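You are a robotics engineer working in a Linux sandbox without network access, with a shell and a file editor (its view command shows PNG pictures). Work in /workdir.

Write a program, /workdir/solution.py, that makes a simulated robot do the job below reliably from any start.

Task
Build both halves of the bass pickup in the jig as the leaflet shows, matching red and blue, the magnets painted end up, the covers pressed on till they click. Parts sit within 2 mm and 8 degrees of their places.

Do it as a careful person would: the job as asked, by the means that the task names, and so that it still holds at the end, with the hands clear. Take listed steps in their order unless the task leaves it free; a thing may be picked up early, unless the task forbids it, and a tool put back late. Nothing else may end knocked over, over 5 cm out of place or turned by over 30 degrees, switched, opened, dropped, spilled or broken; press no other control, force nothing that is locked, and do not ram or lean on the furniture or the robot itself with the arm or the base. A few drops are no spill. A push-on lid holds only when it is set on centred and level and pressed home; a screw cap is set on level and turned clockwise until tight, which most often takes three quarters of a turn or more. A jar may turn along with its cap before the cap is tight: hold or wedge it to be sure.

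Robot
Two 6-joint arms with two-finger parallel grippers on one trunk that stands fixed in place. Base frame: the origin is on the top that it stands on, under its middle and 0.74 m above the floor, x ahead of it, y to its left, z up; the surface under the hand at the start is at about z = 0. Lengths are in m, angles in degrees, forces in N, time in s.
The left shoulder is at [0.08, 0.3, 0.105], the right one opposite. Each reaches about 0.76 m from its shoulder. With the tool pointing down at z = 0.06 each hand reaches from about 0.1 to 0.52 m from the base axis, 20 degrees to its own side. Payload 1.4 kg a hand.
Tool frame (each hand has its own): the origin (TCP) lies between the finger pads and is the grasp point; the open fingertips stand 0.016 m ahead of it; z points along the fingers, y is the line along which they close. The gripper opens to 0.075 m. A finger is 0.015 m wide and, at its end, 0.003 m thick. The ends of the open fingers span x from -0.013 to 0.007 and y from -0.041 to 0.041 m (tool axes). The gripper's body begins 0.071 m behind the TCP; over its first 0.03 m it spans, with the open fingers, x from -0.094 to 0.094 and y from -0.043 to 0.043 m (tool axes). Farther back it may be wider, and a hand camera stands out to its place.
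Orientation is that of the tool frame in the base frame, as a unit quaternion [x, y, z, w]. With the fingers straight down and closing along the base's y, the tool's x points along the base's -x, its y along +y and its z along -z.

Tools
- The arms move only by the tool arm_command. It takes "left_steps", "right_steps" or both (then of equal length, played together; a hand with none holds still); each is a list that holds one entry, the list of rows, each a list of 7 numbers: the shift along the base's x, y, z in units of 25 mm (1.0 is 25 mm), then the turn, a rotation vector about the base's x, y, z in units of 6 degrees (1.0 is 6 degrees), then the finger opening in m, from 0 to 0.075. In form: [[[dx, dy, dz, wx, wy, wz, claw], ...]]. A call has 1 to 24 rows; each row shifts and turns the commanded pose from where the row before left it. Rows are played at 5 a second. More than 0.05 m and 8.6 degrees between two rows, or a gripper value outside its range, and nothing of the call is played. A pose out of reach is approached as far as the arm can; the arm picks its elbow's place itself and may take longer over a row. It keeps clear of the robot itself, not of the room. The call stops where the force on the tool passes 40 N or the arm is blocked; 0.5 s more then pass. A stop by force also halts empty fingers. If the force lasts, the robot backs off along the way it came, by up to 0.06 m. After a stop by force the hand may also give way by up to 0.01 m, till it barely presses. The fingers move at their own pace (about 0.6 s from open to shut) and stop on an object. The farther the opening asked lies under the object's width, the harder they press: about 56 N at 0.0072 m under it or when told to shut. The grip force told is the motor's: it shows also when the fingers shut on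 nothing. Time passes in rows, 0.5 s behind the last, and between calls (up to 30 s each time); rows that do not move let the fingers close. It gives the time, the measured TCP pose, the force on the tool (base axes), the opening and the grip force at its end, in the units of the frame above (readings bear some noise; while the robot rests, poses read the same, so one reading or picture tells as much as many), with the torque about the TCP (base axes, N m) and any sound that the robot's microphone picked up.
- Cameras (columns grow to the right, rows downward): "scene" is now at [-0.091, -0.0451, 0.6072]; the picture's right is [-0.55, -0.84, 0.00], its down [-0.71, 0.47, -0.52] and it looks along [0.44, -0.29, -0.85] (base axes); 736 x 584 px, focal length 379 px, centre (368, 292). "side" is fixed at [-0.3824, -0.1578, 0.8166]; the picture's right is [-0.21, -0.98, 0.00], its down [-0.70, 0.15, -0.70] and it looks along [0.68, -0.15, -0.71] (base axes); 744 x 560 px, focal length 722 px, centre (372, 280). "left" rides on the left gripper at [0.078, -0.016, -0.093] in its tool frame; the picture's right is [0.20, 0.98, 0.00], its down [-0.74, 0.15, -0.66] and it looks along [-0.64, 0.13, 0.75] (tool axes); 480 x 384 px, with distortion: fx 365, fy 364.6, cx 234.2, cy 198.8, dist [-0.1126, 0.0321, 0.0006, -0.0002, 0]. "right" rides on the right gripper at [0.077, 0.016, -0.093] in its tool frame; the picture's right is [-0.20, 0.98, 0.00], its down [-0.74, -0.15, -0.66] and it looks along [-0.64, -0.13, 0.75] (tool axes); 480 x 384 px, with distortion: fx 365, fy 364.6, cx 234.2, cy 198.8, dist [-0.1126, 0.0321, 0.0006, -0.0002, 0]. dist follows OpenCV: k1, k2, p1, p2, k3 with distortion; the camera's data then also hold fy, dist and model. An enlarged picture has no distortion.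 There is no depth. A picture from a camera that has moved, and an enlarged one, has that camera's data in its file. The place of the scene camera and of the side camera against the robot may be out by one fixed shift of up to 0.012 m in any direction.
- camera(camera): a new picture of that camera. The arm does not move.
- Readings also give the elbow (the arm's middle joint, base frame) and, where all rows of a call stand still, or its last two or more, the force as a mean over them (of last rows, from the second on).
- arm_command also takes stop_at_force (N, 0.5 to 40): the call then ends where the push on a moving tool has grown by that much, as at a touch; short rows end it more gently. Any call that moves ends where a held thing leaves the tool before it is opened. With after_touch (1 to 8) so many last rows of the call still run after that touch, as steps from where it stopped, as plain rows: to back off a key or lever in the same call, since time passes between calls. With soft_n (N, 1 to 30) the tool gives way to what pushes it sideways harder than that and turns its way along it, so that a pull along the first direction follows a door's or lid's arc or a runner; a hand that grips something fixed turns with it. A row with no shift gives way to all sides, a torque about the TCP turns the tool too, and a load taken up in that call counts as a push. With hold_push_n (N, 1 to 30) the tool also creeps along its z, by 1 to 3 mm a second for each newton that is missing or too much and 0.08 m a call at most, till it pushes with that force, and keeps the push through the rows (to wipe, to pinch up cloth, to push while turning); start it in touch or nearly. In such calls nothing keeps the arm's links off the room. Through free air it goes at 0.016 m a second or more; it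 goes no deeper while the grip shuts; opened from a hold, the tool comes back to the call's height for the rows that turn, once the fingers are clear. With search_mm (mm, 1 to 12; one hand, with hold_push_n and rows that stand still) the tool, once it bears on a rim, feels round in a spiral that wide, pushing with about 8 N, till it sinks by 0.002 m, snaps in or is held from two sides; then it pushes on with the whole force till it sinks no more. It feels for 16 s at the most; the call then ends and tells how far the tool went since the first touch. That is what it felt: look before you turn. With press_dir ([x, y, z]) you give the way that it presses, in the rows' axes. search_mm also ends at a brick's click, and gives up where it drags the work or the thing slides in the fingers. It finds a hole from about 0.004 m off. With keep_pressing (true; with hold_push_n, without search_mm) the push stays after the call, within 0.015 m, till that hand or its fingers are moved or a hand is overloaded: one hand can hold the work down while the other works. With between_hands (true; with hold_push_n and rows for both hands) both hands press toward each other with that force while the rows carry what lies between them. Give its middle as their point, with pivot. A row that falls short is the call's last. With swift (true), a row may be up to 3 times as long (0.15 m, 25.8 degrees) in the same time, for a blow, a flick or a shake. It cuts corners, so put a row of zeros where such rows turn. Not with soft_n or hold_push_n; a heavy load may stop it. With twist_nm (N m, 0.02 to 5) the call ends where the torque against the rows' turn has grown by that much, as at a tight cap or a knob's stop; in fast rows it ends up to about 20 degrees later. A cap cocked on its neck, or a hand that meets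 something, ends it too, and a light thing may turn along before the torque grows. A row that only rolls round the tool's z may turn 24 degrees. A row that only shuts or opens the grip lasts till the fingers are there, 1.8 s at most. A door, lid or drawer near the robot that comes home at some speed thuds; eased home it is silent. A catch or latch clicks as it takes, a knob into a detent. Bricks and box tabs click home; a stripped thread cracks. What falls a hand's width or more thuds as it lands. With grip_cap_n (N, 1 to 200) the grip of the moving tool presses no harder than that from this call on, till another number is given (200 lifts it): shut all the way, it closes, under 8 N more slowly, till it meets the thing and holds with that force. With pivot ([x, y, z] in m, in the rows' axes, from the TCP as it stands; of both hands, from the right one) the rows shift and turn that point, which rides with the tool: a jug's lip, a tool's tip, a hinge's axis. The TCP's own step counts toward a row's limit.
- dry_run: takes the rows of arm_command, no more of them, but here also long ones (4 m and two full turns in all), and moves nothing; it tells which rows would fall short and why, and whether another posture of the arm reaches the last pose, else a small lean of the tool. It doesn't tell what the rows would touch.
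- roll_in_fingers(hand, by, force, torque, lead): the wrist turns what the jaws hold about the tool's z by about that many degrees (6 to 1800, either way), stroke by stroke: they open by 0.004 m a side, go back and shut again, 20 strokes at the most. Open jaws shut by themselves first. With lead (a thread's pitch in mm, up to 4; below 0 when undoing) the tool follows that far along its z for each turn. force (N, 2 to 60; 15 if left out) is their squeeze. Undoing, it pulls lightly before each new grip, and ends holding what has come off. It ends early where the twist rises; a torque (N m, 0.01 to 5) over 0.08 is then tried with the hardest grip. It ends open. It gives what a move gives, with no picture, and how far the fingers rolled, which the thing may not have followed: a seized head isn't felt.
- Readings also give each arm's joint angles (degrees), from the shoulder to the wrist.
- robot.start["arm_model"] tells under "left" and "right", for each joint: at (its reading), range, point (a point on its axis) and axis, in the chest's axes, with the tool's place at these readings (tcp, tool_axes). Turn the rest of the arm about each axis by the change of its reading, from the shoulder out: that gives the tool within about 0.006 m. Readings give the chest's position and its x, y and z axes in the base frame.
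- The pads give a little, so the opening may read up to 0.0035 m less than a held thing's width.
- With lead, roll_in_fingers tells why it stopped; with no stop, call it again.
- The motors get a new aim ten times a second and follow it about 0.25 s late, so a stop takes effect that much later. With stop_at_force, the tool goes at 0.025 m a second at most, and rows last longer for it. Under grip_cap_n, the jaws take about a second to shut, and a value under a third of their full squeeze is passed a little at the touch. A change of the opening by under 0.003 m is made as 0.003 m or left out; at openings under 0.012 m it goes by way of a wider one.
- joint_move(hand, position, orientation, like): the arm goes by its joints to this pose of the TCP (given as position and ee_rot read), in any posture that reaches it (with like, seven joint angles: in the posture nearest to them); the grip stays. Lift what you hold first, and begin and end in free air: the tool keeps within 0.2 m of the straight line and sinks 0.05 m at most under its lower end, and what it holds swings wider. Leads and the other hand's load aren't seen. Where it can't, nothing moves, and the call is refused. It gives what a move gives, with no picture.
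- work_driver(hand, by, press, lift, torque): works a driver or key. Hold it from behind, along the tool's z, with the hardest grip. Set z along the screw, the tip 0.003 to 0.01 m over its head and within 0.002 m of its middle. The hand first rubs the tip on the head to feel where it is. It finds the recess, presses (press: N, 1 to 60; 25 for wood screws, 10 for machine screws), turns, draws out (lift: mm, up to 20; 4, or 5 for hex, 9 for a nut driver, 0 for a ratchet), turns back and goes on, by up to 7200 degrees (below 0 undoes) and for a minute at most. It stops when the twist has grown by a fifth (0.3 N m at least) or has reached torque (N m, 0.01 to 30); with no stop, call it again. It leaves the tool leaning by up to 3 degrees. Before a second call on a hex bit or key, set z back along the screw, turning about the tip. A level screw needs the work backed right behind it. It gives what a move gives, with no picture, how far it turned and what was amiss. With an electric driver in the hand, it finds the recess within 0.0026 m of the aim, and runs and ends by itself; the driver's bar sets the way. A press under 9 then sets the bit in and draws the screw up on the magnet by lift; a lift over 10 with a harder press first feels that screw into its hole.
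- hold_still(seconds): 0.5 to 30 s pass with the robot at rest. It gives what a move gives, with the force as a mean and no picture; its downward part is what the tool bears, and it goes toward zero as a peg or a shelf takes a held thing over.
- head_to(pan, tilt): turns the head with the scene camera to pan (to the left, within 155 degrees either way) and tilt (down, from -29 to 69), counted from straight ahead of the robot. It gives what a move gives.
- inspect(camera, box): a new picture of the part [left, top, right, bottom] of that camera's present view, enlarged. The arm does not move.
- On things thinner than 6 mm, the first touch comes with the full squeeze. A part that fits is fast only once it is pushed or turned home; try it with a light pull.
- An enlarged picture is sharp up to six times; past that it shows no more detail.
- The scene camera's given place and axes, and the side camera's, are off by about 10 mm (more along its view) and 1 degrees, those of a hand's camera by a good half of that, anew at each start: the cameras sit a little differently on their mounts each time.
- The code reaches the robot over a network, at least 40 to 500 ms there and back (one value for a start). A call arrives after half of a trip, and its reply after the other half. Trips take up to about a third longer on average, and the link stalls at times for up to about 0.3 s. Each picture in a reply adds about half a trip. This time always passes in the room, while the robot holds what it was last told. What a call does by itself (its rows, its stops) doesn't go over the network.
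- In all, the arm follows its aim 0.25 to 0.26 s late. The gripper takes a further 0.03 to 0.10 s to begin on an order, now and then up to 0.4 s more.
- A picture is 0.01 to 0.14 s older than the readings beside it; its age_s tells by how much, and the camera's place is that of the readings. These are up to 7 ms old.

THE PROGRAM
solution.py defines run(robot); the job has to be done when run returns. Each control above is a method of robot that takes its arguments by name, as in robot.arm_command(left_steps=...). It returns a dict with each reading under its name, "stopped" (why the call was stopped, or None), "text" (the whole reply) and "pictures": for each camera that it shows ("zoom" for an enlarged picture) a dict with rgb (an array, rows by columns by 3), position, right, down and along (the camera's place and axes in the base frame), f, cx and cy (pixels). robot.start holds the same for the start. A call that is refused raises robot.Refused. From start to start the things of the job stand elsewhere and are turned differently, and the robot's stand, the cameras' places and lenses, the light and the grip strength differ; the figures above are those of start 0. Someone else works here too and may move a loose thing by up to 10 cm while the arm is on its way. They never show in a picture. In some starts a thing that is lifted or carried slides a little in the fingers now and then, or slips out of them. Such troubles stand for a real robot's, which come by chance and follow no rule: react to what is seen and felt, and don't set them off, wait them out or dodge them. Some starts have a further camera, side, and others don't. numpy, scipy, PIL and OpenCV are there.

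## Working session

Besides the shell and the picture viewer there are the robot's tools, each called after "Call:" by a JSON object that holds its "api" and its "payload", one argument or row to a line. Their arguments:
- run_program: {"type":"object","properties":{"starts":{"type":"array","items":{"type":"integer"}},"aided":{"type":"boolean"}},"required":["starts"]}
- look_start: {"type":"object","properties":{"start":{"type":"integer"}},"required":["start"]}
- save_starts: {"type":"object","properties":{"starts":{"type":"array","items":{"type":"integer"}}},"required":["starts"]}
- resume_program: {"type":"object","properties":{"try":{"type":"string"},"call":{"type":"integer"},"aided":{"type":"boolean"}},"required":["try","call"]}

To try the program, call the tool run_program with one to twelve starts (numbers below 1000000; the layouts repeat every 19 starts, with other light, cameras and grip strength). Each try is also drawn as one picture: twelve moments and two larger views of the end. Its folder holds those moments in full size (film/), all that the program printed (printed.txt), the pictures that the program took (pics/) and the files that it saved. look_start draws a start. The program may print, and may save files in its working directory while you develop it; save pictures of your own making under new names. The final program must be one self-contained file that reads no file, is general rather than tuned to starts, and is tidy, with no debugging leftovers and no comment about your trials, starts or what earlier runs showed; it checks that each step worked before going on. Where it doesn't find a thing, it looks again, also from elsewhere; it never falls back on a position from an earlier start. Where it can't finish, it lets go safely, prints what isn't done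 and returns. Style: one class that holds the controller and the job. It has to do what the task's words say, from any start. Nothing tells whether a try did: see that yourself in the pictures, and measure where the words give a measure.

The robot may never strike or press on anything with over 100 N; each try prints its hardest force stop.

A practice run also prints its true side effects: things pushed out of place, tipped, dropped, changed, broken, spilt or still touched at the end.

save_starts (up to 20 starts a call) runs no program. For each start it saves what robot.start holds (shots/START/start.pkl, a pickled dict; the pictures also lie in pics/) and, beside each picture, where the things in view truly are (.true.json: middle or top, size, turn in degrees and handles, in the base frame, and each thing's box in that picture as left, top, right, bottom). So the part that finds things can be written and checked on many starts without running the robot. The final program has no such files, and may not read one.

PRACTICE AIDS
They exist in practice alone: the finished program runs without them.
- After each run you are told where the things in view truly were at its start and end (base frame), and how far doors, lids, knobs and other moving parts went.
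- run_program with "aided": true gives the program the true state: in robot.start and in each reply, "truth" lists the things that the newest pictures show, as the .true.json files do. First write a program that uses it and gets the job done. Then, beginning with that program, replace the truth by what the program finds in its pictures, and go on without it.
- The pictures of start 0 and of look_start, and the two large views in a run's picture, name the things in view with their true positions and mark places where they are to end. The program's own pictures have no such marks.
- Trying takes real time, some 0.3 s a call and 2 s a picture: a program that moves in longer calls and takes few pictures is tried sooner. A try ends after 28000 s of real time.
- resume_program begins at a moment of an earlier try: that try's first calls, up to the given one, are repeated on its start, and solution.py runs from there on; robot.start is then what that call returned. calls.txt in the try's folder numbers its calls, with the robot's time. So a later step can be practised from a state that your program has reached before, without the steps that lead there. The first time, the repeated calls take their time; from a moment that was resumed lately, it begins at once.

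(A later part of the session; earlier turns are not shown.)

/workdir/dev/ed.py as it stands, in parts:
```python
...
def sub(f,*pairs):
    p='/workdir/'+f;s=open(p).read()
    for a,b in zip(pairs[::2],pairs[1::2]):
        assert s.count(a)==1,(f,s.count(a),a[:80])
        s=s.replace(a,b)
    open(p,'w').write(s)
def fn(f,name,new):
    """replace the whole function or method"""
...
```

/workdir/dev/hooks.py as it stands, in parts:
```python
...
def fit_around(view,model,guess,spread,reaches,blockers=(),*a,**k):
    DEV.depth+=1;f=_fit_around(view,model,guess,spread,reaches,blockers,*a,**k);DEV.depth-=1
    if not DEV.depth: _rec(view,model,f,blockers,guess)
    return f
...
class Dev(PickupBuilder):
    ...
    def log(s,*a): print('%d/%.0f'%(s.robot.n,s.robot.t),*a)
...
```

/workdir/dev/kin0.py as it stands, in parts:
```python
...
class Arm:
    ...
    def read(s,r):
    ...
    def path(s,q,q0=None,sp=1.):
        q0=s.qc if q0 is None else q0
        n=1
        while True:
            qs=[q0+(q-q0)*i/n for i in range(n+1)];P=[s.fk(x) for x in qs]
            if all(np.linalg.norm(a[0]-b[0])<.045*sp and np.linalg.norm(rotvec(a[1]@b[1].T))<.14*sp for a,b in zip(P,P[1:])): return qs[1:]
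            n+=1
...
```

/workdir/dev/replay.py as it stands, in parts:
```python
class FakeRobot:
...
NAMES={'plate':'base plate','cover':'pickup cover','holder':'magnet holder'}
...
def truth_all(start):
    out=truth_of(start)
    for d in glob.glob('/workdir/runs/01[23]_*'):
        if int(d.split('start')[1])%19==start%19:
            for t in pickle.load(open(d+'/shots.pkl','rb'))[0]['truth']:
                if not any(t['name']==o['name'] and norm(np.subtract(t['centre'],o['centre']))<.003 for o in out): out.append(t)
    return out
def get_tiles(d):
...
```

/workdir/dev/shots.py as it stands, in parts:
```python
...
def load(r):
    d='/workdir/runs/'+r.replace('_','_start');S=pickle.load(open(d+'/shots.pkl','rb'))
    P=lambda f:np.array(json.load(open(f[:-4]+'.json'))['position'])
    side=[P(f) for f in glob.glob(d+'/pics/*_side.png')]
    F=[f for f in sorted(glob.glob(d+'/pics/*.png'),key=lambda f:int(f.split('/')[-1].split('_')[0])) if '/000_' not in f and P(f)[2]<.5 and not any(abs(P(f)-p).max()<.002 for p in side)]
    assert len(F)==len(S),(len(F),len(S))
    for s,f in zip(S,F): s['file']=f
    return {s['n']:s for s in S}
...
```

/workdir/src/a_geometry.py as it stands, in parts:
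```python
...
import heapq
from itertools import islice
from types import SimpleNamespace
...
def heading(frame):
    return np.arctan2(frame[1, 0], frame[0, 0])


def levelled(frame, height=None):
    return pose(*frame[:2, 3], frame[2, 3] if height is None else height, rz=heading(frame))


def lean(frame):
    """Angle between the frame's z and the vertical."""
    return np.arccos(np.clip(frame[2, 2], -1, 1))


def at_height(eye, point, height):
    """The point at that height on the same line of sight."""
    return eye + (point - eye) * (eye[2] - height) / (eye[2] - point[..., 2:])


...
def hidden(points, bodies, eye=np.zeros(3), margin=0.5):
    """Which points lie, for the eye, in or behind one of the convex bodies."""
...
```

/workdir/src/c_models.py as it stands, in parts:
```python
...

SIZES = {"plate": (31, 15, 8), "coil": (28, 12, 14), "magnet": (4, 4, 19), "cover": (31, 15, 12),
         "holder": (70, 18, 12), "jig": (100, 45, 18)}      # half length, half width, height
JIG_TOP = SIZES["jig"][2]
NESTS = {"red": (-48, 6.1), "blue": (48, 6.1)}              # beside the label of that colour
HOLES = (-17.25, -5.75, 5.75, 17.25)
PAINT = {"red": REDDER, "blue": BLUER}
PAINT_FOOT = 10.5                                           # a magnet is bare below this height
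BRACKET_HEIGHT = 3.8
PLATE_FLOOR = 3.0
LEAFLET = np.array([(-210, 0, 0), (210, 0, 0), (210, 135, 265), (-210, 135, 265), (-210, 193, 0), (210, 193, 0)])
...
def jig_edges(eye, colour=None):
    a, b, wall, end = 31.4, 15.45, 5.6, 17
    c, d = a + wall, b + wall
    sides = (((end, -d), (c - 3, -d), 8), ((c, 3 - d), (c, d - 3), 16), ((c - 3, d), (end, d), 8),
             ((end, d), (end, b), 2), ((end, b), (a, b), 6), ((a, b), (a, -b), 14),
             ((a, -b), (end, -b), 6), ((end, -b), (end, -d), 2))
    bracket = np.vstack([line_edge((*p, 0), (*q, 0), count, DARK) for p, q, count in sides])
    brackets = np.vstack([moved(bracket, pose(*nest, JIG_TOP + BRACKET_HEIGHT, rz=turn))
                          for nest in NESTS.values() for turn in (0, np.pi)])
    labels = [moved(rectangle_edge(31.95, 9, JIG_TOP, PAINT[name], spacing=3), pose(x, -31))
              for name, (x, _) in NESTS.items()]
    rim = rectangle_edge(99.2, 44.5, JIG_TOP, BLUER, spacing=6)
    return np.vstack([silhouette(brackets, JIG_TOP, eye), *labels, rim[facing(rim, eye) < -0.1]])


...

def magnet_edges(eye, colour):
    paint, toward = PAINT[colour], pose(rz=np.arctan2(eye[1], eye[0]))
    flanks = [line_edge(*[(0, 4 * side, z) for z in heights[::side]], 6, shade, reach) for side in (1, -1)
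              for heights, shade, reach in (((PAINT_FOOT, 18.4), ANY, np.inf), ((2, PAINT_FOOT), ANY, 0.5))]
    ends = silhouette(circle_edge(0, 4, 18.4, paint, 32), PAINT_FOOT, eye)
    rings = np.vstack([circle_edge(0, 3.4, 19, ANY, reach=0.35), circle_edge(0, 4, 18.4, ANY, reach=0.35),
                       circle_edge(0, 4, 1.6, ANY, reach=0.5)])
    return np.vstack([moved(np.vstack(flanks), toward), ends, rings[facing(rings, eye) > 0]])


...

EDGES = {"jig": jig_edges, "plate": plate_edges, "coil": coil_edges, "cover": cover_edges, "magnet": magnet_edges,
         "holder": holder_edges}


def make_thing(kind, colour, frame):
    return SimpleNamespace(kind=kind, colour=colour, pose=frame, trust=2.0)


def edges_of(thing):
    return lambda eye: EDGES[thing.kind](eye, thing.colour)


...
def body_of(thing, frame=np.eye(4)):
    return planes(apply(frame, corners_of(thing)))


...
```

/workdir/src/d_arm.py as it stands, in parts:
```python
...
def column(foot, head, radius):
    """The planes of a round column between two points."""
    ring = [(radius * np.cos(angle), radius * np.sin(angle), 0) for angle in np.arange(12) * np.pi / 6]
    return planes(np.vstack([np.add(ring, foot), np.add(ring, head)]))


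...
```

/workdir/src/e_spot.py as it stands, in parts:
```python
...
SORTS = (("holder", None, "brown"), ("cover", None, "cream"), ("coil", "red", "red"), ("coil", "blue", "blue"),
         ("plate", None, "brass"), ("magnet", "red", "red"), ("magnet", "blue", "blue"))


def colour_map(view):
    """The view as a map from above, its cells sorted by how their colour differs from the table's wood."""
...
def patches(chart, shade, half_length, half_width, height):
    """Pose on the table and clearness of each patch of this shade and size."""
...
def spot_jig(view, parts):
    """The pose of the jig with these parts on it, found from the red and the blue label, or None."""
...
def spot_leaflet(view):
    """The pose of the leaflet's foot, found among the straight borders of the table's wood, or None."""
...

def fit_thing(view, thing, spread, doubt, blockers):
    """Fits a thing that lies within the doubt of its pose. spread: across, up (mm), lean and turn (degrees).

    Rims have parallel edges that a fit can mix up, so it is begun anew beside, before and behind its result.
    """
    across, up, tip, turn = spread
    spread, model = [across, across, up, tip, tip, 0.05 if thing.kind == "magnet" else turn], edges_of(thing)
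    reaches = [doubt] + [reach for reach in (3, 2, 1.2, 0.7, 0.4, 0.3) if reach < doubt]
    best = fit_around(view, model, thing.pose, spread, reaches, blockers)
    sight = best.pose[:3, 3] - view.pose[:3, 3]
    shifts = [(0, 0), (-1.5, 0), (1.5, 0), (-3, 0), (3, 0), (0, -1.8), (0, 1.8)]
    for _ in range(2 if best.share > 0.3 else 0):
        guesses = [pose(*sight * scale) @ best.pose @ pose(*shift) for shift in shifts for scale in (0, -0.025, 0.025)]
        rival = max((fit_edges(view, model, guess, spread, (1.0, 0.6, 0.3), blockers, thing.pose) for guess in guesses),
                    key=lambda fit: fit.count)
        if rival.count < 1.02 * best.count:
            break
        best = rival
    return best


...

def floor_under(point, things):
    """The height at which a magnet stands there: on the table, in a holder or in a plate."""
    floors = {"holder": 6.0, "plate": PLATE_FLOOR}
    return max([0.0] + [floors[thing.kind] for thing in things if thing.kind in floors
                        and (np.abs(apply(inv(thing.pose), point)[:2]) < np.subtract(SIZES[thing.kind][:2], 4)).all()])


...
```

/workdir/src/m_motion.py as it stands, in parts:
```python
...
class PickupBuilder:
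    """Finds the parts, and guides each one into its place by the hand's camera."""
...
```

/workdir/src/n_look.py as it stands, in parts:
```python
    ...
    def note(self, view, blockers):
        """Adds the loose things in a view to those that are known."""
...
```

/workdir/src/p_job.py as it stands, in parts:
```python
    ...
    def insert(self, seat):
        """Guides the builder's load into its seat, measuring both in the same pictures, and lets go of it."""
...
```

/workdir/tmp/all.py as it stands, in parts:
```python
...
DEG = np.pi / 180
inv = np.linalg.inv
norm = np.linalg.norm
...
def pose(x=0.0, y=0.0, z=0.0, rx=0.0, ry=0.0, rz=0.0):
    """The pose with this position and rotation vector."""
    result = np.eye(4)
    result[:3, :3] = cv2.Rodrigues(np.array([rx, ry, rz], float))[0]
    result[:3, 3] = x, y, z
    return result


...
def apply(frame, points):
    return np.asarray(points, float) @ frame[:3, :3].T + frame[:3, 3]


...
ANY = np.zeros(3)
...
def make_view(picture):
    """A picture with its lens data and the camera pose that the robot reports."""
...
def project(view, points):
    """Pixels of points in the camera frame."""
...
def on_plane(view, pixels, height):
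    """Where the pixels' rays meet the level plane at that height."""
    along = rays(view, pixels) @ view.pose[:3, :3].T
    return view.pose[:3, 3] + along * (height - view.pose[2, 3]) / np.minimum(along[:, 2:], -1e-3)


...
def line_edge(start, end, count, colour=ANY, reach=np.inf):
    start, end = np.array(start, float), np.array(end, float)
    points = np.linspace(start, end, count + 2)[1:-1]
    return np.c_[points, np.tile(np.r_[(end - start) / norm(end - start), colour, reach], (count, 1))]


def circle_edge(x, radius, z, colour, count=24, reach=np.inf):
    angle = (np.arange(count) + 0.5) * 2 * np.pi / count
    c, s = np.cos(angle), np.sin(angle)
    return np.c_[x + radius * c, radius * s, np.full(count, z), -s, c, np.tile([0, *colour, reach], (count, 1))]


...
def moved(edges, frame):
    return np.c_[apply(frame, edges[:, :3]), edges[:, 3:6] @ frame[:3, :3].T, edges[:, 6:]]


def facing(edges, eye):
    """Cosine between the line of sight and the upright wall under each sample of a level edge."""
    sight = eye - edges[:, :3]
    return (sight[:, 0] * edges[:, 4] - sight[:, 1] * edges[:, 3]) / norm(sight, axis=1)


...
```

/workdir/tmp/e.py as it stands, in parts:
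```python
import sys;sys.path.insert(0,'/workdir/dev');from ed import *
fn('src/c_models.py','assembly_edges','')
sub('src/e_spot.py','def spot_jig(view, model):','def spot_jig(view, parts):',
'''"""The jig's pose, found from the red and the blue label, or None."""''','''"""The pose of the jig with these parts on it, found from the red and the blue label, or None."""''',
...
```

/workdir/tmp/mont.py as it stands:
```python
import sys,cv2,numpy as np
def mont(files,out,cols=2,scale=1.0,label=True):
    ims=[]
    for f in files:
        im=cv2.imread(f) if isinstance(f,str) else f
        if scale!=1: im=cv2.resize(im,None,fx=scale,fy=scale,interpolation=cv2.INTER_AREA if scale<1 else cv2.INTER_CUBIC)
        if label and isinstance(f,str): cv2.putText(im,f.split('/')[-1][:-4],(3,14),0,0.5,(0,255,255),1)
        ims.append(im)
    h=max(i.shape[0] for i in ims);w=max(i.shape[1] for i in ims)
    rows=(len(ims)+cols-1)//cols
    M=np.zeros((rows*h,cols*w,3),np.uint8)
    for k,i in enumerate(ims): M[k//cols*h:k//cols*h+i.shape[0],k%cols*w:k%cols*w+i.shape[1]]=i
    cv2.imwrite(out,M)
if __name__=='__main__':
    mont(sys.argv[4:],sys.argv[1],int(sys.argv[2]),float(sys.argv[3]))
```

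View /workdir/tmp/a.png

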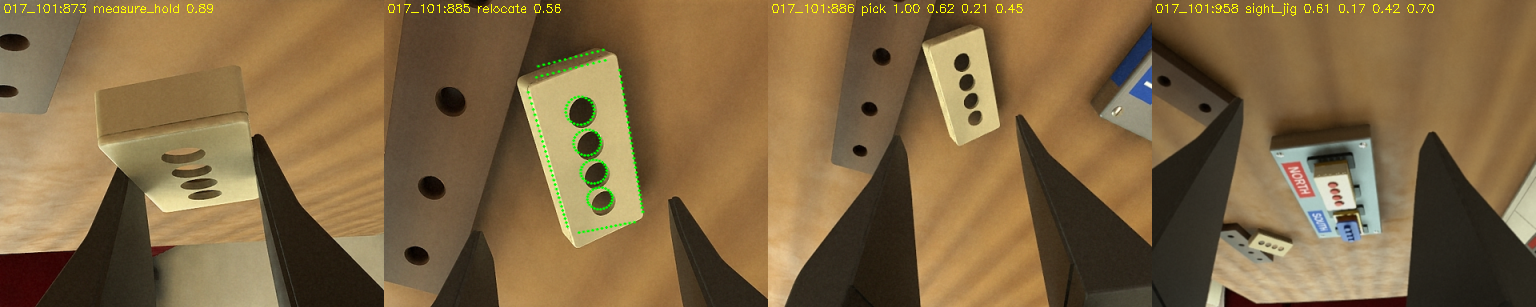

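```bash
cd /workdir && cp -r src src_017 && cat dev/ed.py dev/test_spot.py dev/tools.py dev/replay.py; ls shots | wc -l; ls runs | tr '\n' ' '
```

```text
import sys
def sub(f,*pairs):
    p='/workdir/'+f;s=open(p).read()
    for a,b in zip(pairs[::2],pairs[1::2]):
        assert s.count(a)==1,(f,s.count(a),a[:80])
        s=s.replace(a,b)
    open(p,'w').write(s)
def fn(f,name,new):
    """replace the whole function or method"""
    import re
    p='/workdir/'+f;L=open(p).read().split('\n')
    I=[i for i,l in enumerate(L) if re.match(r'(    )?def %s\('%name,l)];assert len(I)==1,(f,name,I)
    i=I[0];ind=len(L[i])-len(L[i].lstrip());j=i+1
    while j<len(L) and (not L[j].strip() or len(L[j])-len(L[j].lstrip())>ind): j+=1
    while not L[j-1].strip(): j-=1
    new=new.strip('\n')
    if not new:
        while j<len(L)-1 and not L[j].strip(): j+=1
    open(p,'w').write('\n'.join(L[:i]+(new.split('\n') if new else [])+L[j:]))
exec(open('/workdir/dev/tools.py').read());exec(open('/workdir/dev/replay.py').read());import time
G={};B={}
for d in sorted(glob.glob('runs/01[23]_*')):
    s=int(d.split('start')[1]);v=get_overview(d) if '013' in d else get_tiles(d);t0=time.time();TR=truth_all(s)
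    J=spot_jig(v);J0=pose(*J[:2,3],rz=heading(J));v.pose=J0@inv(J)@v.pose;t1=time.time()
    L=spot_leaflet(v);t2=time.time()
    bl=[planes(apply(J0,box(100,45,0,18)))]+([planes(apply(L,LEAFLET))] if L is not None else [])
    th=spot_things(v,bl);t3=time.time()
    print(s,L is not None and (coordinates(inv(J0)@L)*U).round()[[0,1,5]],end='')
    good=[];bad=[];E=[]
    for t in th:
        c=[(norm(np.array(x['centre'][:2])*1000-t.pose[:2,3]),i) for i,x in enumerate(TR) if x['name']==nm(t) and not x.get('hit')]
        if c and min(c)[0]<30: x=TR[min(c)[1]];x['hit']=1;G.setdefault(t.kind,[]).append((t.score,t.fit.share));good.append('%s%.2f'%(t.kind[:3],t.fit.share));E.append(np.array(x['centre'][:2])*1000-t.pose[:2,3])
        elif t.fit.share>.5: B.setdefault(t.kind,[]).append((t.score,t.fit.share));bad.append('%s%s%.2f(%.0f,%.0f)'%((t.colour or ' ')[0],t.kind[:3],t.fit.share,*t.pose[:2,3]))
    E=np.array(E);print('  ','spread',np.abs(E-np.median(E,0)).max().round(1),end='');print(' BAD',len(bad),' '.join(sorted(bad,key=lambda b:-float(b[4:8]))[:6]),'MISSED',[(x['name'],x['centre']) for x in TR if not x.get('hit') and 'leaf' not in x['name']])

for k in G: print(k,'good',np.array(sorted(G[k])[:6]).T,'bad',np.array(sorted(B.get(k,[]))).T)
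import sys,glob,pickle,json,os
sys.path[:0]=['/workdir/tmp','/workdir/dev']
from mont import mont
_s=''.join(open(_f).read() for _f in sorted(glob.glob('/workdir/src/[a-y]_*.py')));open('/workdir/tmp/all.py','w').write(_s);exec(compile(_s,'/workdir/tmp/all.py','exec'))
np.set_printoptions(precision=2,suppress=True,linewidth=200)
U=np.array([1,1,1,1/DEG,1/DEG,1/DEG])
def drawv(view,items,s=1,blockers=(),crop=None):
    im=cv2.resize(np.clip(view.rgb[:,:,::-1],0,255).astype(np.uint8),None,fx=s,fy=s,interpolation=cv2.INTER_CUBIC)
    cols=[(0,255,0),(255,255,0),(255,0,255),(0,255,255)];al=[]
    for k,(T,model) in enumerate(items):
        P=apply(T,model(inv(T)[:3,3])[:,:3]);P=P[~hidden(P,blockers)]
        for u in project(view,P):
            cv2.circle(im,tuple(int(x) for x in ((u+.5)*s-.5)*16),12,cols[k%4],-1,cv2.LINE_AA,4);al.append(u*s)
    if crop:
        c=np.clip(np.mean(al,0)-np.array(crop)/2,0,np.array(im.shape[1::-1])-crop).astype(int);im=im[c[1]:c[1]+crop[1],c[0]:c[0]+crop[0]].copy()
    return im
def shape_fit(groups,model,d,keys,reps=3,spread=(50,50,50,.3,.3,.3)):
    """groups: list of dict(items=[(view,arg)],T,anchor); model(eye,d,arg)"""
    from scipy.optimize._numdiff import approx_derivative
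    d=dict(d);nk=len(keys)
    for rep in range(reps):
        obs=[]
        for gi,g in enumerate(groups):
            eye=inv(g['T'])[:3,3]
            for v,arg in g['items']:
                e,vis=model(eye,d,arg);e=moved(e,g['T']);px,ac,ok=find_edges(v,e,max(2,(reps-rep)*2))
                obs.append((gi,v,arg,eye,px,ac,ok&vis&in_picture(v,project(v,e[:,:3]))))
        def res(x):
            dd=dict(d,**dict(zip(keys,x)));r=[];Ts=[g['T']@pose(*x[nk+6*i:][:6]/[1,1,1,100,100,100]) for i,g in enumerate(groups)]
            for gi,v,arg,eye,px,ac,ok in obs: r.append(((project(v,apply(Ts[gi],model(eye,dd,arg)[0][:,:3]))-px)*ac).sum(1)[ok])
            return np.concatenate(r+[coordinates(inv(g['anchor'])@T)/spread*.3 for g,T in zip(groups,Ts)])
        sp=np.zeros((sum(o[-1].sum() for o in obs)+6*len(groups),nk+6*len(groups)));sp[:,:nk]=1;k=0
        for o in obs: sp[k:k+o[-1].sum(),nk+6*o[0]:][:,:6]=1;k+=o[-1].sum()
        for i in range(len(groups)): sp[k+6*i:k+6*i+6,nk+6*i:][:,:6]=1
        jac=lambda x:approx_derivative(res,x,method='2-point',abs_step=1e-4,sparsity=sp).toarray()
        r=least_squares(res,np.r_[[d[k] for k in keys],np.zeros(6*len(groups))],jac=jac,loss='cauchy',f_scale=.5*(reps-rep),max_nfev=15)
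        d.update(zip(keys,r.x))
        for i,g in enumerate(groups): g['T']=g['T']@pose(*r.x[nk+6*i:][:6]/[1,1,1,100,100,100])
    print({k:round(float(v),2) for k,v in d.items()},'med',np.median(np.abs(r.fun)).round(3),'inl',(np.abs(r.fun)<.7).mean().round(2))
    return d
def show(s,scale=1.0,crop=None,fits=None):
    v=make_view(s['pic']);v.rgb=s['pic']['rgb']
    im=cv2.resize(v.rgb[:,:,::-1],None,fx=scale,fy=scale,interpolation=cv2.INTER_CUBIC);al=[]
    for k,f in enumerate((s['fits'] if fits is None else fits).values()):
        for u in f['px']:
            cv2.circle(im,tuple(int(x) for x in ((u+.5)*scale-.5)*16),12,[(0,255,0),(255,255,0),(255,0,255),(0,255,255)][k%4],-1,cv2.LINE_AA,4)
            if k==0: al.append(u*scale)
    if crop:
        c=np.clip((np.mean(al,0) if al else np.array(im.shape[1::-1])/2)-np.array(crop)/2,0,np.array(im.shape[1::-1])-crop).astype(int);im=im[c[1]:c[1]+crop[1],c[0]:c[0]+crop[0]].copy()
    cv2.putText(im,'%.0f %s'%(s['t'],s['tag']),(3,14),0,.5,(0,255,255),1)
    return im
class FakeRobot:
    def __init__(s,d):
        s.files=[f for f in sorted(glob.glob(d+'/pics/*.png')) if not os.path.basename(f).startswith('000')]
    def nxt(s,key):
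        f=s.files.pop(0);p=json.load(open(f[:-4]+'.json'));p['rgb']=cv2.imread(f)[:,:,::-1].copy();return {'pictures':{key:p}}
    def camera(s,camera): return s.nxt(camera)
    def inspect(s,**k): return s.nxt('zoom')
def get_overview(d):
    return PickupBuilder.overview(SimpleNamespace(robot=FakeRobot(d)),'scene')
def truth_of(start):
    out=[]
    for f in glob.glob(f'/workdir/shots/{start%19}/pics/*.true.json'):
        for t in json.load(open(f))['things']:
            if not any(t['name']==o['name'] and norm(np.subtract(t['centre'],o['centre']))<.003 for o in out): out.append(t)
    return out
NAMES={'plate':'base plate','cover':'pickup cover','holder':'magnet holder'}
def nm(t): return NAMES.get(t.kind) or f'{t.colour} {t.kind}'
def truth_all(start):
    out=truth_of(start)
    for d in glob.glob('/workdir/runs/01[23]_*'):
        if int(d.split('start')[1])%19==start%19:
            for t in pickle.load(open(d+'/shots.pkl','rb'))[0]['truth']:
                if not any(t['name']==o['name'] and norm(np.subtract(t['centre'],o['centre']))<.003 for o in out): out.append(t)
    return out
def get_tiles(d):
    S=pickle.load(open(d+'/shots.pkl','rb'));plain=S[0]['pic'];zoom=3;size=np.array(plain['rgb'].shape[1::-1])
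    whole=dict(plain);whole.update({k:zoom*plain[k] for k in('f','cx','cy')},rgb=cv2.resize(plain['rgb'],zoom*size))
    for s in S:
        if s['tag']=='tile':
            p=s['pic'];sc=whole['f']/p['f'];sh=[whole[k]-.5-sc*(p[k]-.5) for k in('cx','cy')]
            cv2.warpAffine(p['rgb'],np.c_[sc*np.eye(2),sh],zoom*size,whole['rgb'],borderMode=cv2.BORDER_TRANSPARENT)
    return make_view(whole)
19
002_start15 003_start15 004_start0 004_start1 004_start15 004_start4 005_start15 006_start0 006_start15 007_start34 007_start53 008_start15 009_start15 010_start15 011_start15 012_start20 012_start23 012_start28 012_start32 012_start34 012_start35 013_start38 013_start39 013_start40 013_start42 013_start46 013_start47 013_start50 013_start51 013_start53 013_start54 014_start66 014_start72 014_start73 015_start76 015_start81 016_start78 016_start79 016_start83 016_start85 016_start90 017_start101 017_start104 017_start109 017_start912 017_start917 017_start96 017_start98 017_start99 
```

```bash
cd /workdir && python3 - <<'E'
import sys;sys.path.insert(0,'dev')
from ed import *
sub('src/c_models.py','''SIZES = {"plate": (31, 15, 8), "coil": (28, 12, 14), "magnet": (4, 4, 19), "cover": (31, 15, 12),
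         "holder": (70, 18, 12), "jig": (100, 45, 18)}      # half length, half width, height
''','''SIZES = {"plate": (31, 15, 8), "coil": (28, 12, 14), "magnet": (4, 4, 19), "fallen magnet": (9.5, 4, 8),
         "cover": (31, 15, 12), "holder": (70, 18, 12), "label": (32, 9, 0.2),
         "jig": (100, 45, 18)}                              # half length, half width, height
''','''HOLES = (''','''LABEL_ROW = -31
HOLES = (''','pose(x, -31))','pose(x, LABEL_ROW))','''BRACKET_HEIGHT = 3.8
''','''PAINT_MIDDLES = {"magnet": (0, 0, 14.7), "fallen magnet": (5.2, 0, 4)}
FALLEN = pose(-9.5, 0, 4, ry=np.pi / 2)                     # a magnet's own frame when it lies, painted end toward x
BRACKET_HEIGHT = 3.8
''','''         "holder": holder_edges}''','''         "fallen magnet": fallen_magnet_edges, "holder": holder_edges}''','EDGES = {"jig": jig_edges, ','EDGES = {')
fn('src/c_models.py','magnet_edges','''
def magnet_edges(eye, colour, bare_reach=0.5):
    """The painted end's outline and, for the last rounds of a fit, the bare end, which mirrors the table."""
    def near(edges):
        return edges[facing(edges, eye) > 0]

    paint, toward = PAINT[colour], pose(rz=np.arctan2(eye[1], eye[0]))
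    slope = (eye[2] - 19) / max(norm(eye[:2]), 1)
    flanks = [line_edge(*[(0, 4 * side, z) for z in heights[::side]], 6, ANY, reach) for side in (1, -1)
              for heights, reach in (((PAINT_FOOT, 18.4), np.inf), ((2, PAINT_FOOT), bare_reach))]
    top = circle_edge(0, 4, 19 - 0.6 * min(abs(slope), 1), paint * np.sign(slope), 32)
    edges = [moved(np.vstack(flanks), toward), top[facing(top, eye) * slope < 0],
             near(circle_edge(0, 4, PAINT_FOOT, paint, 32)), near(circle_edge(0, 4, 1.6, ANY, reach=0.5))]
    if slope > 0.3:
        edges += [near(circle_edge(0, radius, z, ANY, reach=0.35)) for radius, z in ((3.4, 19), (4, 18.4))]
    return np.vstack(edges)


def fallen_magnet_edges(eye, colour):
    return moved(magnet_edges(apply(inv(FALLEN), eye), colour, np.inf), FALLEN)
''')
fn('src/c_models.py','make_thing','''
def make_thing(kind, colour, frame, trust=2.0):
    return SimpleNamespace(kind=kind, colour=colour, pose=frame, trust=trust)


def sort_of(thing):
    """What part a thing is, however it lies."""
    return thing.kind.split()[-1], thing.colour
''')
E
cat > dev/test_fallen.py <<'E'
exec(open('/workdir/dev/tools.py').read());from shots import load,pic
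import time
ims=[]
def draw(v,th,s=2,crop=(240,240)):
    im=cv2.resize(np.clip(v.rgb[:,:,::-1],0,255).astype(np.uint8),None,fx=s,fy=s,interpolation=cv2.INTER_CUBIC)
    P=project(v,apply(inv(v.pose)@th.pose,edges_of(th)(apply(inv(th.pose),v.pose[:3,3]))[:,:3]))
    for u in P: cv2.circle(im,tuple(int(x) for x in ((u+.5)*s-.5)*16),12,(0,255,0),-1,cv2.LINE_AA,4)
    c=np.clip(P.mean(0)*s-np.array(crop)/2,0,np.array(im.shape[1::-1])-crop).astype(int);return im[c[1]:c[1]+crop[1],c[0]:c[0]+crop[0]].copy()
CASES=[('017_912',n,c) for n,c in zip((110,114,118,122,126,130),'rrrrbb')]+[('017_917',n,c) for n,c in zip(range(112,141,4),'rrrrbbbb')]+[('017_99',467,'b')]
def paint_at(v,colour,z):
    sh=cv2.GaussianBlur(np.float32(np.log(v.rgb+6)@PAINT[colour]),(0,0),15)[60:-20,60:-60];y,x=np.unravel_index(sh.argmax(),sh.shape);return on_plane(v,np.array([[x+60.,y+60]]),z)[0]
if __name__=='__main__':
  for r,n,c in CASES:
    s=load(r)[n];v=make_view(pic(s));v.pose=s['cam'];colour=dict(r='red',b='blue')[c];z=22 if n in(126,130,136,140) else 4
    P=paint_at(v,colour,z);th=make_thing('fallen magnet',colour,None);t0=time.time()
    F=[fit_around(v,edges_of(th),pose(*P,rz=h*DEG)@pose(-5.2,0,-4),[4,4,2,.1,1,20],(3,2,1.2,.7,.4,.3)) for h in range(0,360,45)]
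    f=max(F,key=lambda f:f.count);th.pose=f.pose;print(r,n,np.array([x.share for x in F]),'z %.1f'%f.pose[2,3],'%.1f'%(time.time()-t0));ims.append(draw(v,th,1.6,(280,240)))
  mont(ims,'/workdir/tmp/a.png',5)
E
python3 dev/test_fallen.py
```

```text
017_912 110 [0.78 0.31 0.24 0.21 0.43 0.34 0.3  0.34] z 0.8 0.5
017_912 114 [0.77 0.42 0.33 0.32 0.39 0.37 0.39 0.54] z 2.9 0.5
017_912 118 [0.84 0.36 0.3  0.21 0.38 0.26 0.28 0.3 ] z -0.1 0.5
017_912 122 [0.73 0.36 0.17 0.36 0.45 0.37 0.28 0.65] z 1.3 0.5
017_912 126 [0.57 0.33 0.35 0.35 0.79 0.3  0.3  0.43] z 18.1 0.5
017_912 130 [0.63 0.35 0.3  0.93 0.93 0.35 0.28 0.61] z 20.9 0.5
017_917 112 [0.32 0.23 0.5  0.31 0.32 0.23 0.77 0.39] z -0.6 0.5
017_917 116 [0.35 0.38 0.5  0.5  0.34 0.3  0.8  0.56] z -2.5 0.5
017_917 120 [0.61 0.6  0.28 0.4  0.69 0.85 0.39 0.27] z 2.9 0.5
017_917 124 [0.62 0.6  0.4  0.44 0.9  0.89 0.44 0.37] z 2.1 0.5
017_917 128 [0.59 0.61 0.22 0.34 0.28 0.78 0.41 0.3 ] z 0.7 0.5
017_917 132 [0.58 0.58 0.6  0.35 0.69 0.73 0.41 0.42] z 2.0 0.5
017_917 136 [0.48 0.34 0.26 0.27 0.78 0.4  0.35 0.32] z 18.1 0.5
017_917 140 [0.51 0.36 0.24 0.3  0.89 0.37 0.26 0.38] z 16.9 0.5
017_99 467 [0.8  0.37 0.5  0.33 0.58 0.3  0.4  0.38] z 4.5 0.5
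```

View /workdir/tmp/a.png

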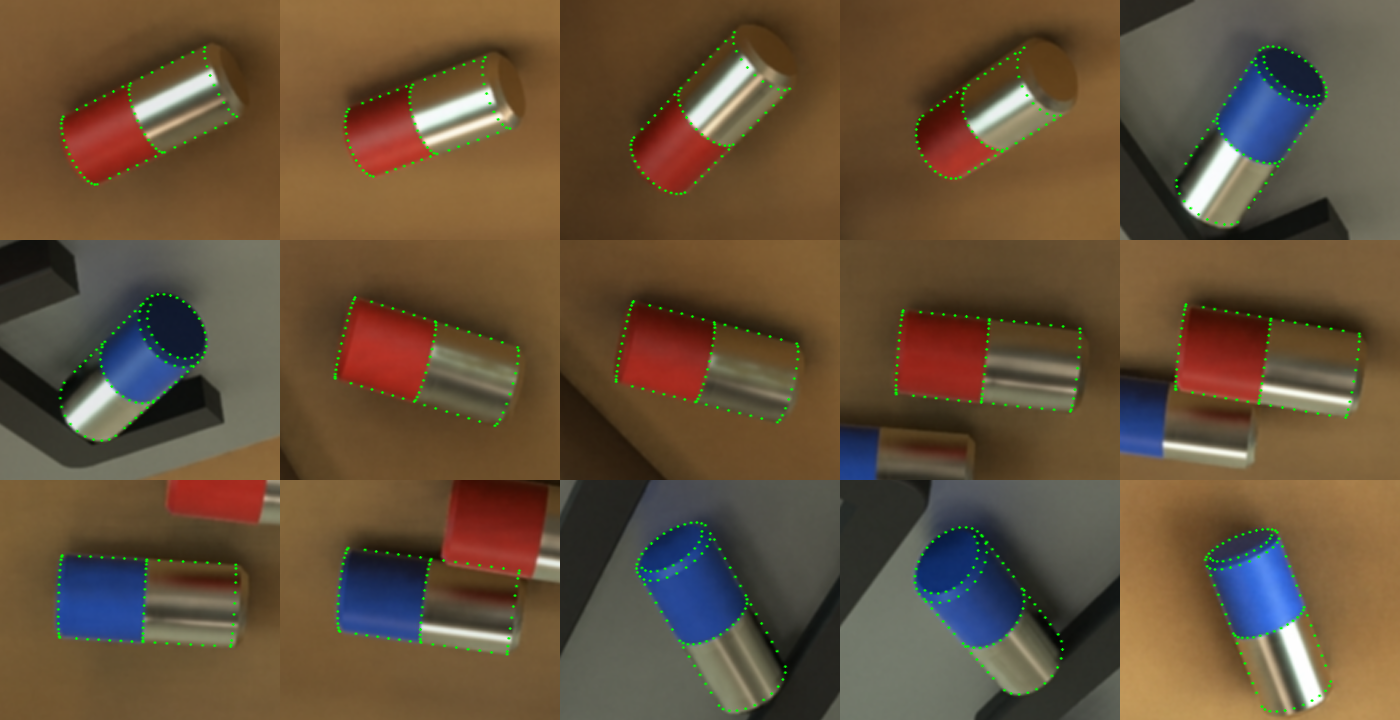

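```bash
cd /workdir && python3 - <<'E'
import sys;sys.path.insert(0,'dev')
from ed import *
sub('src/c_models.py','''def magnet_edges(eye, colour, bare_reach=0.5):
    """The painted end's outline and, for the last rounds of a fit, the bare end, which mirrors the table."""''','''def magnet_edges(eye, colour, foot=1.6, bare_reach=0.5):
    """The painted end's outline, and the bare end, which is faint where it stands and mirrors the table."""''','near(circle_edge(0, 4, 1.6, ANY, reach=0.5))]','near(circle_edge(0, 4, foot, ANY, reach=bare_reach))]','colour, np.inf), FALLEN)','colour, 0.7, np.inf), FALLEN)')
fn('src/e_spot.py','floor_under','''
def rests_on(point, support):
    return (np.abs(apply(inv(support.pose), point)[:2]) < np.subtract(SIZES[support.kind][:2], 3)).all()


def stood(eye, point, height, supports, kind):
    """Where the point truly lies that is seen there and is that high over the underside of a thing of this kind."""
    floors = [0.0]
    for support in supports:
        floor = support.pose[2, 3] + FLOORS.get(support.kind, 0) - 6 * ((kind, support.kind) == ("magnet", "holder"))
        if support.kind in FLOORS and rests_on(at_height(eye, point, floor + height), support):
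            floors.append(floor)
    return at_height(eye, point, max(floors) + height)


def tumbles(thing, eye, supports):
    """The other ways in which a thing that is seen there may lie, each with the spread for its fit."""
    if thing.kind in PAINT_MIDDLES:
        paint = apply(thing.pose, PAINT_MIDDLES[thing.kind])
        for kind, middle in PAINT_MIDDLES.items():
            place = stood(eye, paint, middle[2], supports, kind)
            for turn in np.radians(range(0, 1 if kind == "magnet" else 360, 30)):
                yield make_thing(kind, thing.colour, pose(*place, rz=turn) @ inv(pose(*middle))), (4, 2, 1, 20)
    elif thing.kind != "holder":
        top = SIZES[thing.kind][2]
        for rise, tip in product((4, 12), [(0, 0), (0, 0.25), (0, -0.25), *product((0.4, -0.4), (0, 0.2, -0.2))]):
            place = at_height(eye, apply(thing.pose, (0, 0, top)), thing.pose[2, 3] + top + rise)
            frame = pose(*place, rz=heading(thing.pose)) @ pose(0, 0, 0, *tip) @ pose(z=-top)
            yield make_thing(thing.kind, thing.colour, frame), (8, 8, 12, 10)


def fit_loose(view, thing, doubt, blockers, supports):
    """Fits a loose thing as it is noted and, if that fits poorly, as it may have tumbled. The fit tells the kind."""
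    fit, kind = fit_thing(view, thing, (2 * doubt, 2, 1.5, 8), doubt, blockers), thing.kind
    if fit.share < 0.75 and fit.in_sight > 0.4:
        rivals = [(fit_thing(view, rival, spread, 3, blockers, rounds=0), rival, spread)
                  for rival, spread in tumbles(make_thing(kind, thing.colour, fit.pose), view.pose[:3, 3], supports)]
        for rough, rival, spread in sorted(rivals, key=lambda entry: entry[0].share)[-1:]:
            rival.pose = rough.pose
            fine = fit_thing(view, rival, spread, 1, blockers)
            if fine.share > max(0.65, fit.share + 0.12):
                fit, kind = fine, rival.kind
    fit.kind, fit.pose = kind, fit.pose if lean(fit.pose) > 4 * DEG and "magnet" not in kind else levelled(fit.pose)
    return fit
''')
fn('src/e_spot.py','spot_things','''
def spot_things(view, blockers, known, fixed):
    """The loose things in a view. They may rest on known things and on the fixed ones, which aren't sought."""
    chart, things = colour_map(view), []
    for kind, colour, shade in SORTS:
        height, small = SIZES[kind][2], kind == "magnet"
        for guess, score in patches(chart, shade, *SIZES[kind]):
            supports = [other for other in (*things, *known, *fixed) if small or other.kind == "jig"]
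            top = stood(chart.eye, apply(guess, (0, 0, height)), height, supports, kind)[None]
            taken = [body_of(other) for other in things if not small or other.colour == colour]
            taken += [body_of(other) for other in fixed
                      if (other.colour == colour if colour else kind in (other.kind, "holder"))]
            if hidden(top, blockers, chart.eye)[0] or hidden(at_height(chart.eye, top, 0), taken, chart.eye, 2)[0]:
                continue
            guess[:3, 3] = top[0] - (0, 0, height)
            fit = fit_loose(view, make_thing(kind, colour, guess), 2.5 if small else 4, blockers, supports)
            if fit.share > max(0.55, 1.15 - score) and fit.in_sight > 0.4:
                if fit.kind == kind and abs(fit.pose[2, 3] - guess[2, 3]) < 4 and not lean(fit.pose):
                    fit.pose[2, 3] = guess[2, 3]
                things.append(make_thing(fit.kind, colour, fit.pose, fit.share + score))
    return things
''')
sub('src/e_spot.py','def fit_thing(view, thing, spread, doubt, blockers):','def fit_thing(view, thing, spread, doubt, blockers, rounds=2):','range(2 if best.share > 0.3 else 0)','range(rounds if best.share > 0.3 else 0)',
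'''("magnet", "blue", "blue"))
''','''("magnet", "blue", "blue"))
FLOORS = {"jig": JIG_TOP, "holder": 12.0, "plate": PLATE_FLOOR, "coil": 14.0, "cover": 12.0}
''')
sub('src/a_geometry.py','import islice','import islice, product')
E
cat > dev/test_spot.py <<'E'
exec(open('/workdir/dev/tools.py').read());exec(open('/workdir/dev/replay.py').read());import time
def overview(d,k=0):
    r=FakeRobot(d);i=[i for i,f in enumerate(r.files) if f.endswith('_scene.png')][k];r.files=r.files[i:]
    return PickupBuilder.overview(SimpleNamespace(robot=r),'scene')
def one(a):
    d,k=a;s=int(d.split('start')[1]);v=get_tiles(d) if '012_' in d else overview(d,k);TR=truth_all(s)
    J=spot_jig(v,[]);J0=levelled(J,0);v.pose=J0@inv(J)@v.pose
    me=PickupBuilder.__new__(PickupBuilder);me.jig=J0;me.leaflet=spot_leaflet(v);me.loose=[];me.built=[];me.tabletop=[];me.mirages=[];t0=time.time()
    me.note(v,[column(np.array(a),np.array(b),r) for a,b,r in(((0,0,0),(0,0,40),60),((0,0,40),(-10,0,95),48))]);bad=[];odd=[]
    for t in me.loose:
        name=NAMES.get(t.kind) or f'{t.colour} {sort_of(t)[0]}'
        c=[(norm(np.array(x['centre'][:2])*1000-t.pose[:2,3]),i) for i,x in enumerate(TR) if x['name']==name and not x.get('hit')]
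        txt='%s%s%.2f(%.0f,%.0f,%.0f,%.0f°)'%((t.colour or ' ')[0],t.kind[:3],t.trust,*t.pose[:3,3],lean(t.pose)/DEG)
        if c and min(c)[0]<30:
            TR[min(c)[1]]['hit']=1
            if lean(t.pose) or t.kind[0]=='f' or t.pose[2,3] not in(0,3,6): odd.append(txt)
        else: bad.append(txt)
    return '%d %.0fs'%(s,time.time()-t0),'BAD',*bad,'ODD',*odd,'MISSED',*[(x['name'],x['centre'][:2]) for x in TR if not x.get('hit') and 'leaf' not in x['name']]
if __name__=='__main__':
    import multiprocessing as mp;cv2.setNumThreads(1)
    A=[(d,0) for p in sys.argv[1:] for d in sorted(glob.glob('runs/'+p))]+[('runs/017_start912',1),('runs/017_start917',1)]
    for r in mp.Pool(2).imap(one,A): print(*r,flush=True)
E
export OMP_NUM_THREADS=1 OPENBLAS_NUM_THREADS=1; timeout 570 python3 dev/test_spot.py '01[3-7]_*'
```

```text
multiprocessing.pool.RemoteTraceback: 
"""
Traceback (most recent call last):
  File "/workdir/dev/test_spot.py", line 9, in one
    me.note(v,[column(np.array(a),np.array(b),r) for a,b,r in(((0,0,0),(0,0,40),60),((0,0,40),(-10,0,95),48))]);bad=[];odd=[]
    ~~~~~~~^^^^^^^^^^^^^^^^^^^^^^^^^^^^^^^^^^^^^^^^^^^^^^^^^^^^^^^^^^^^^^^^^^^^^^^^^^^^^^^^^^^^^^^^^^^^^^^^^^^^
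  File "/workdir/tmp/all.py", line 1038, in note
    for thing in spot_things(view, blockers + printed, self.loose):
                 ~~~~~~~~~~~^^^^^^^^^^^^^^^^^^^^^^^^^^^^^^^^^^^^^^
TypeError: spot_things() missing 1 required positional argument: 'fixed'
"""

The above exception was the direct cause of the following exception:

Traceback (most recent call last):
  File "/workdir/dev/test_spot.py", line 22, in <module>
    for r in mp.Pool(2).imap(one,A): print(*r,flush=True)
             ~~~~~~~~~~~~~~~^^^^^^^
TypeError: spot_things() missing 1 required positional argument: 'fixed'
```

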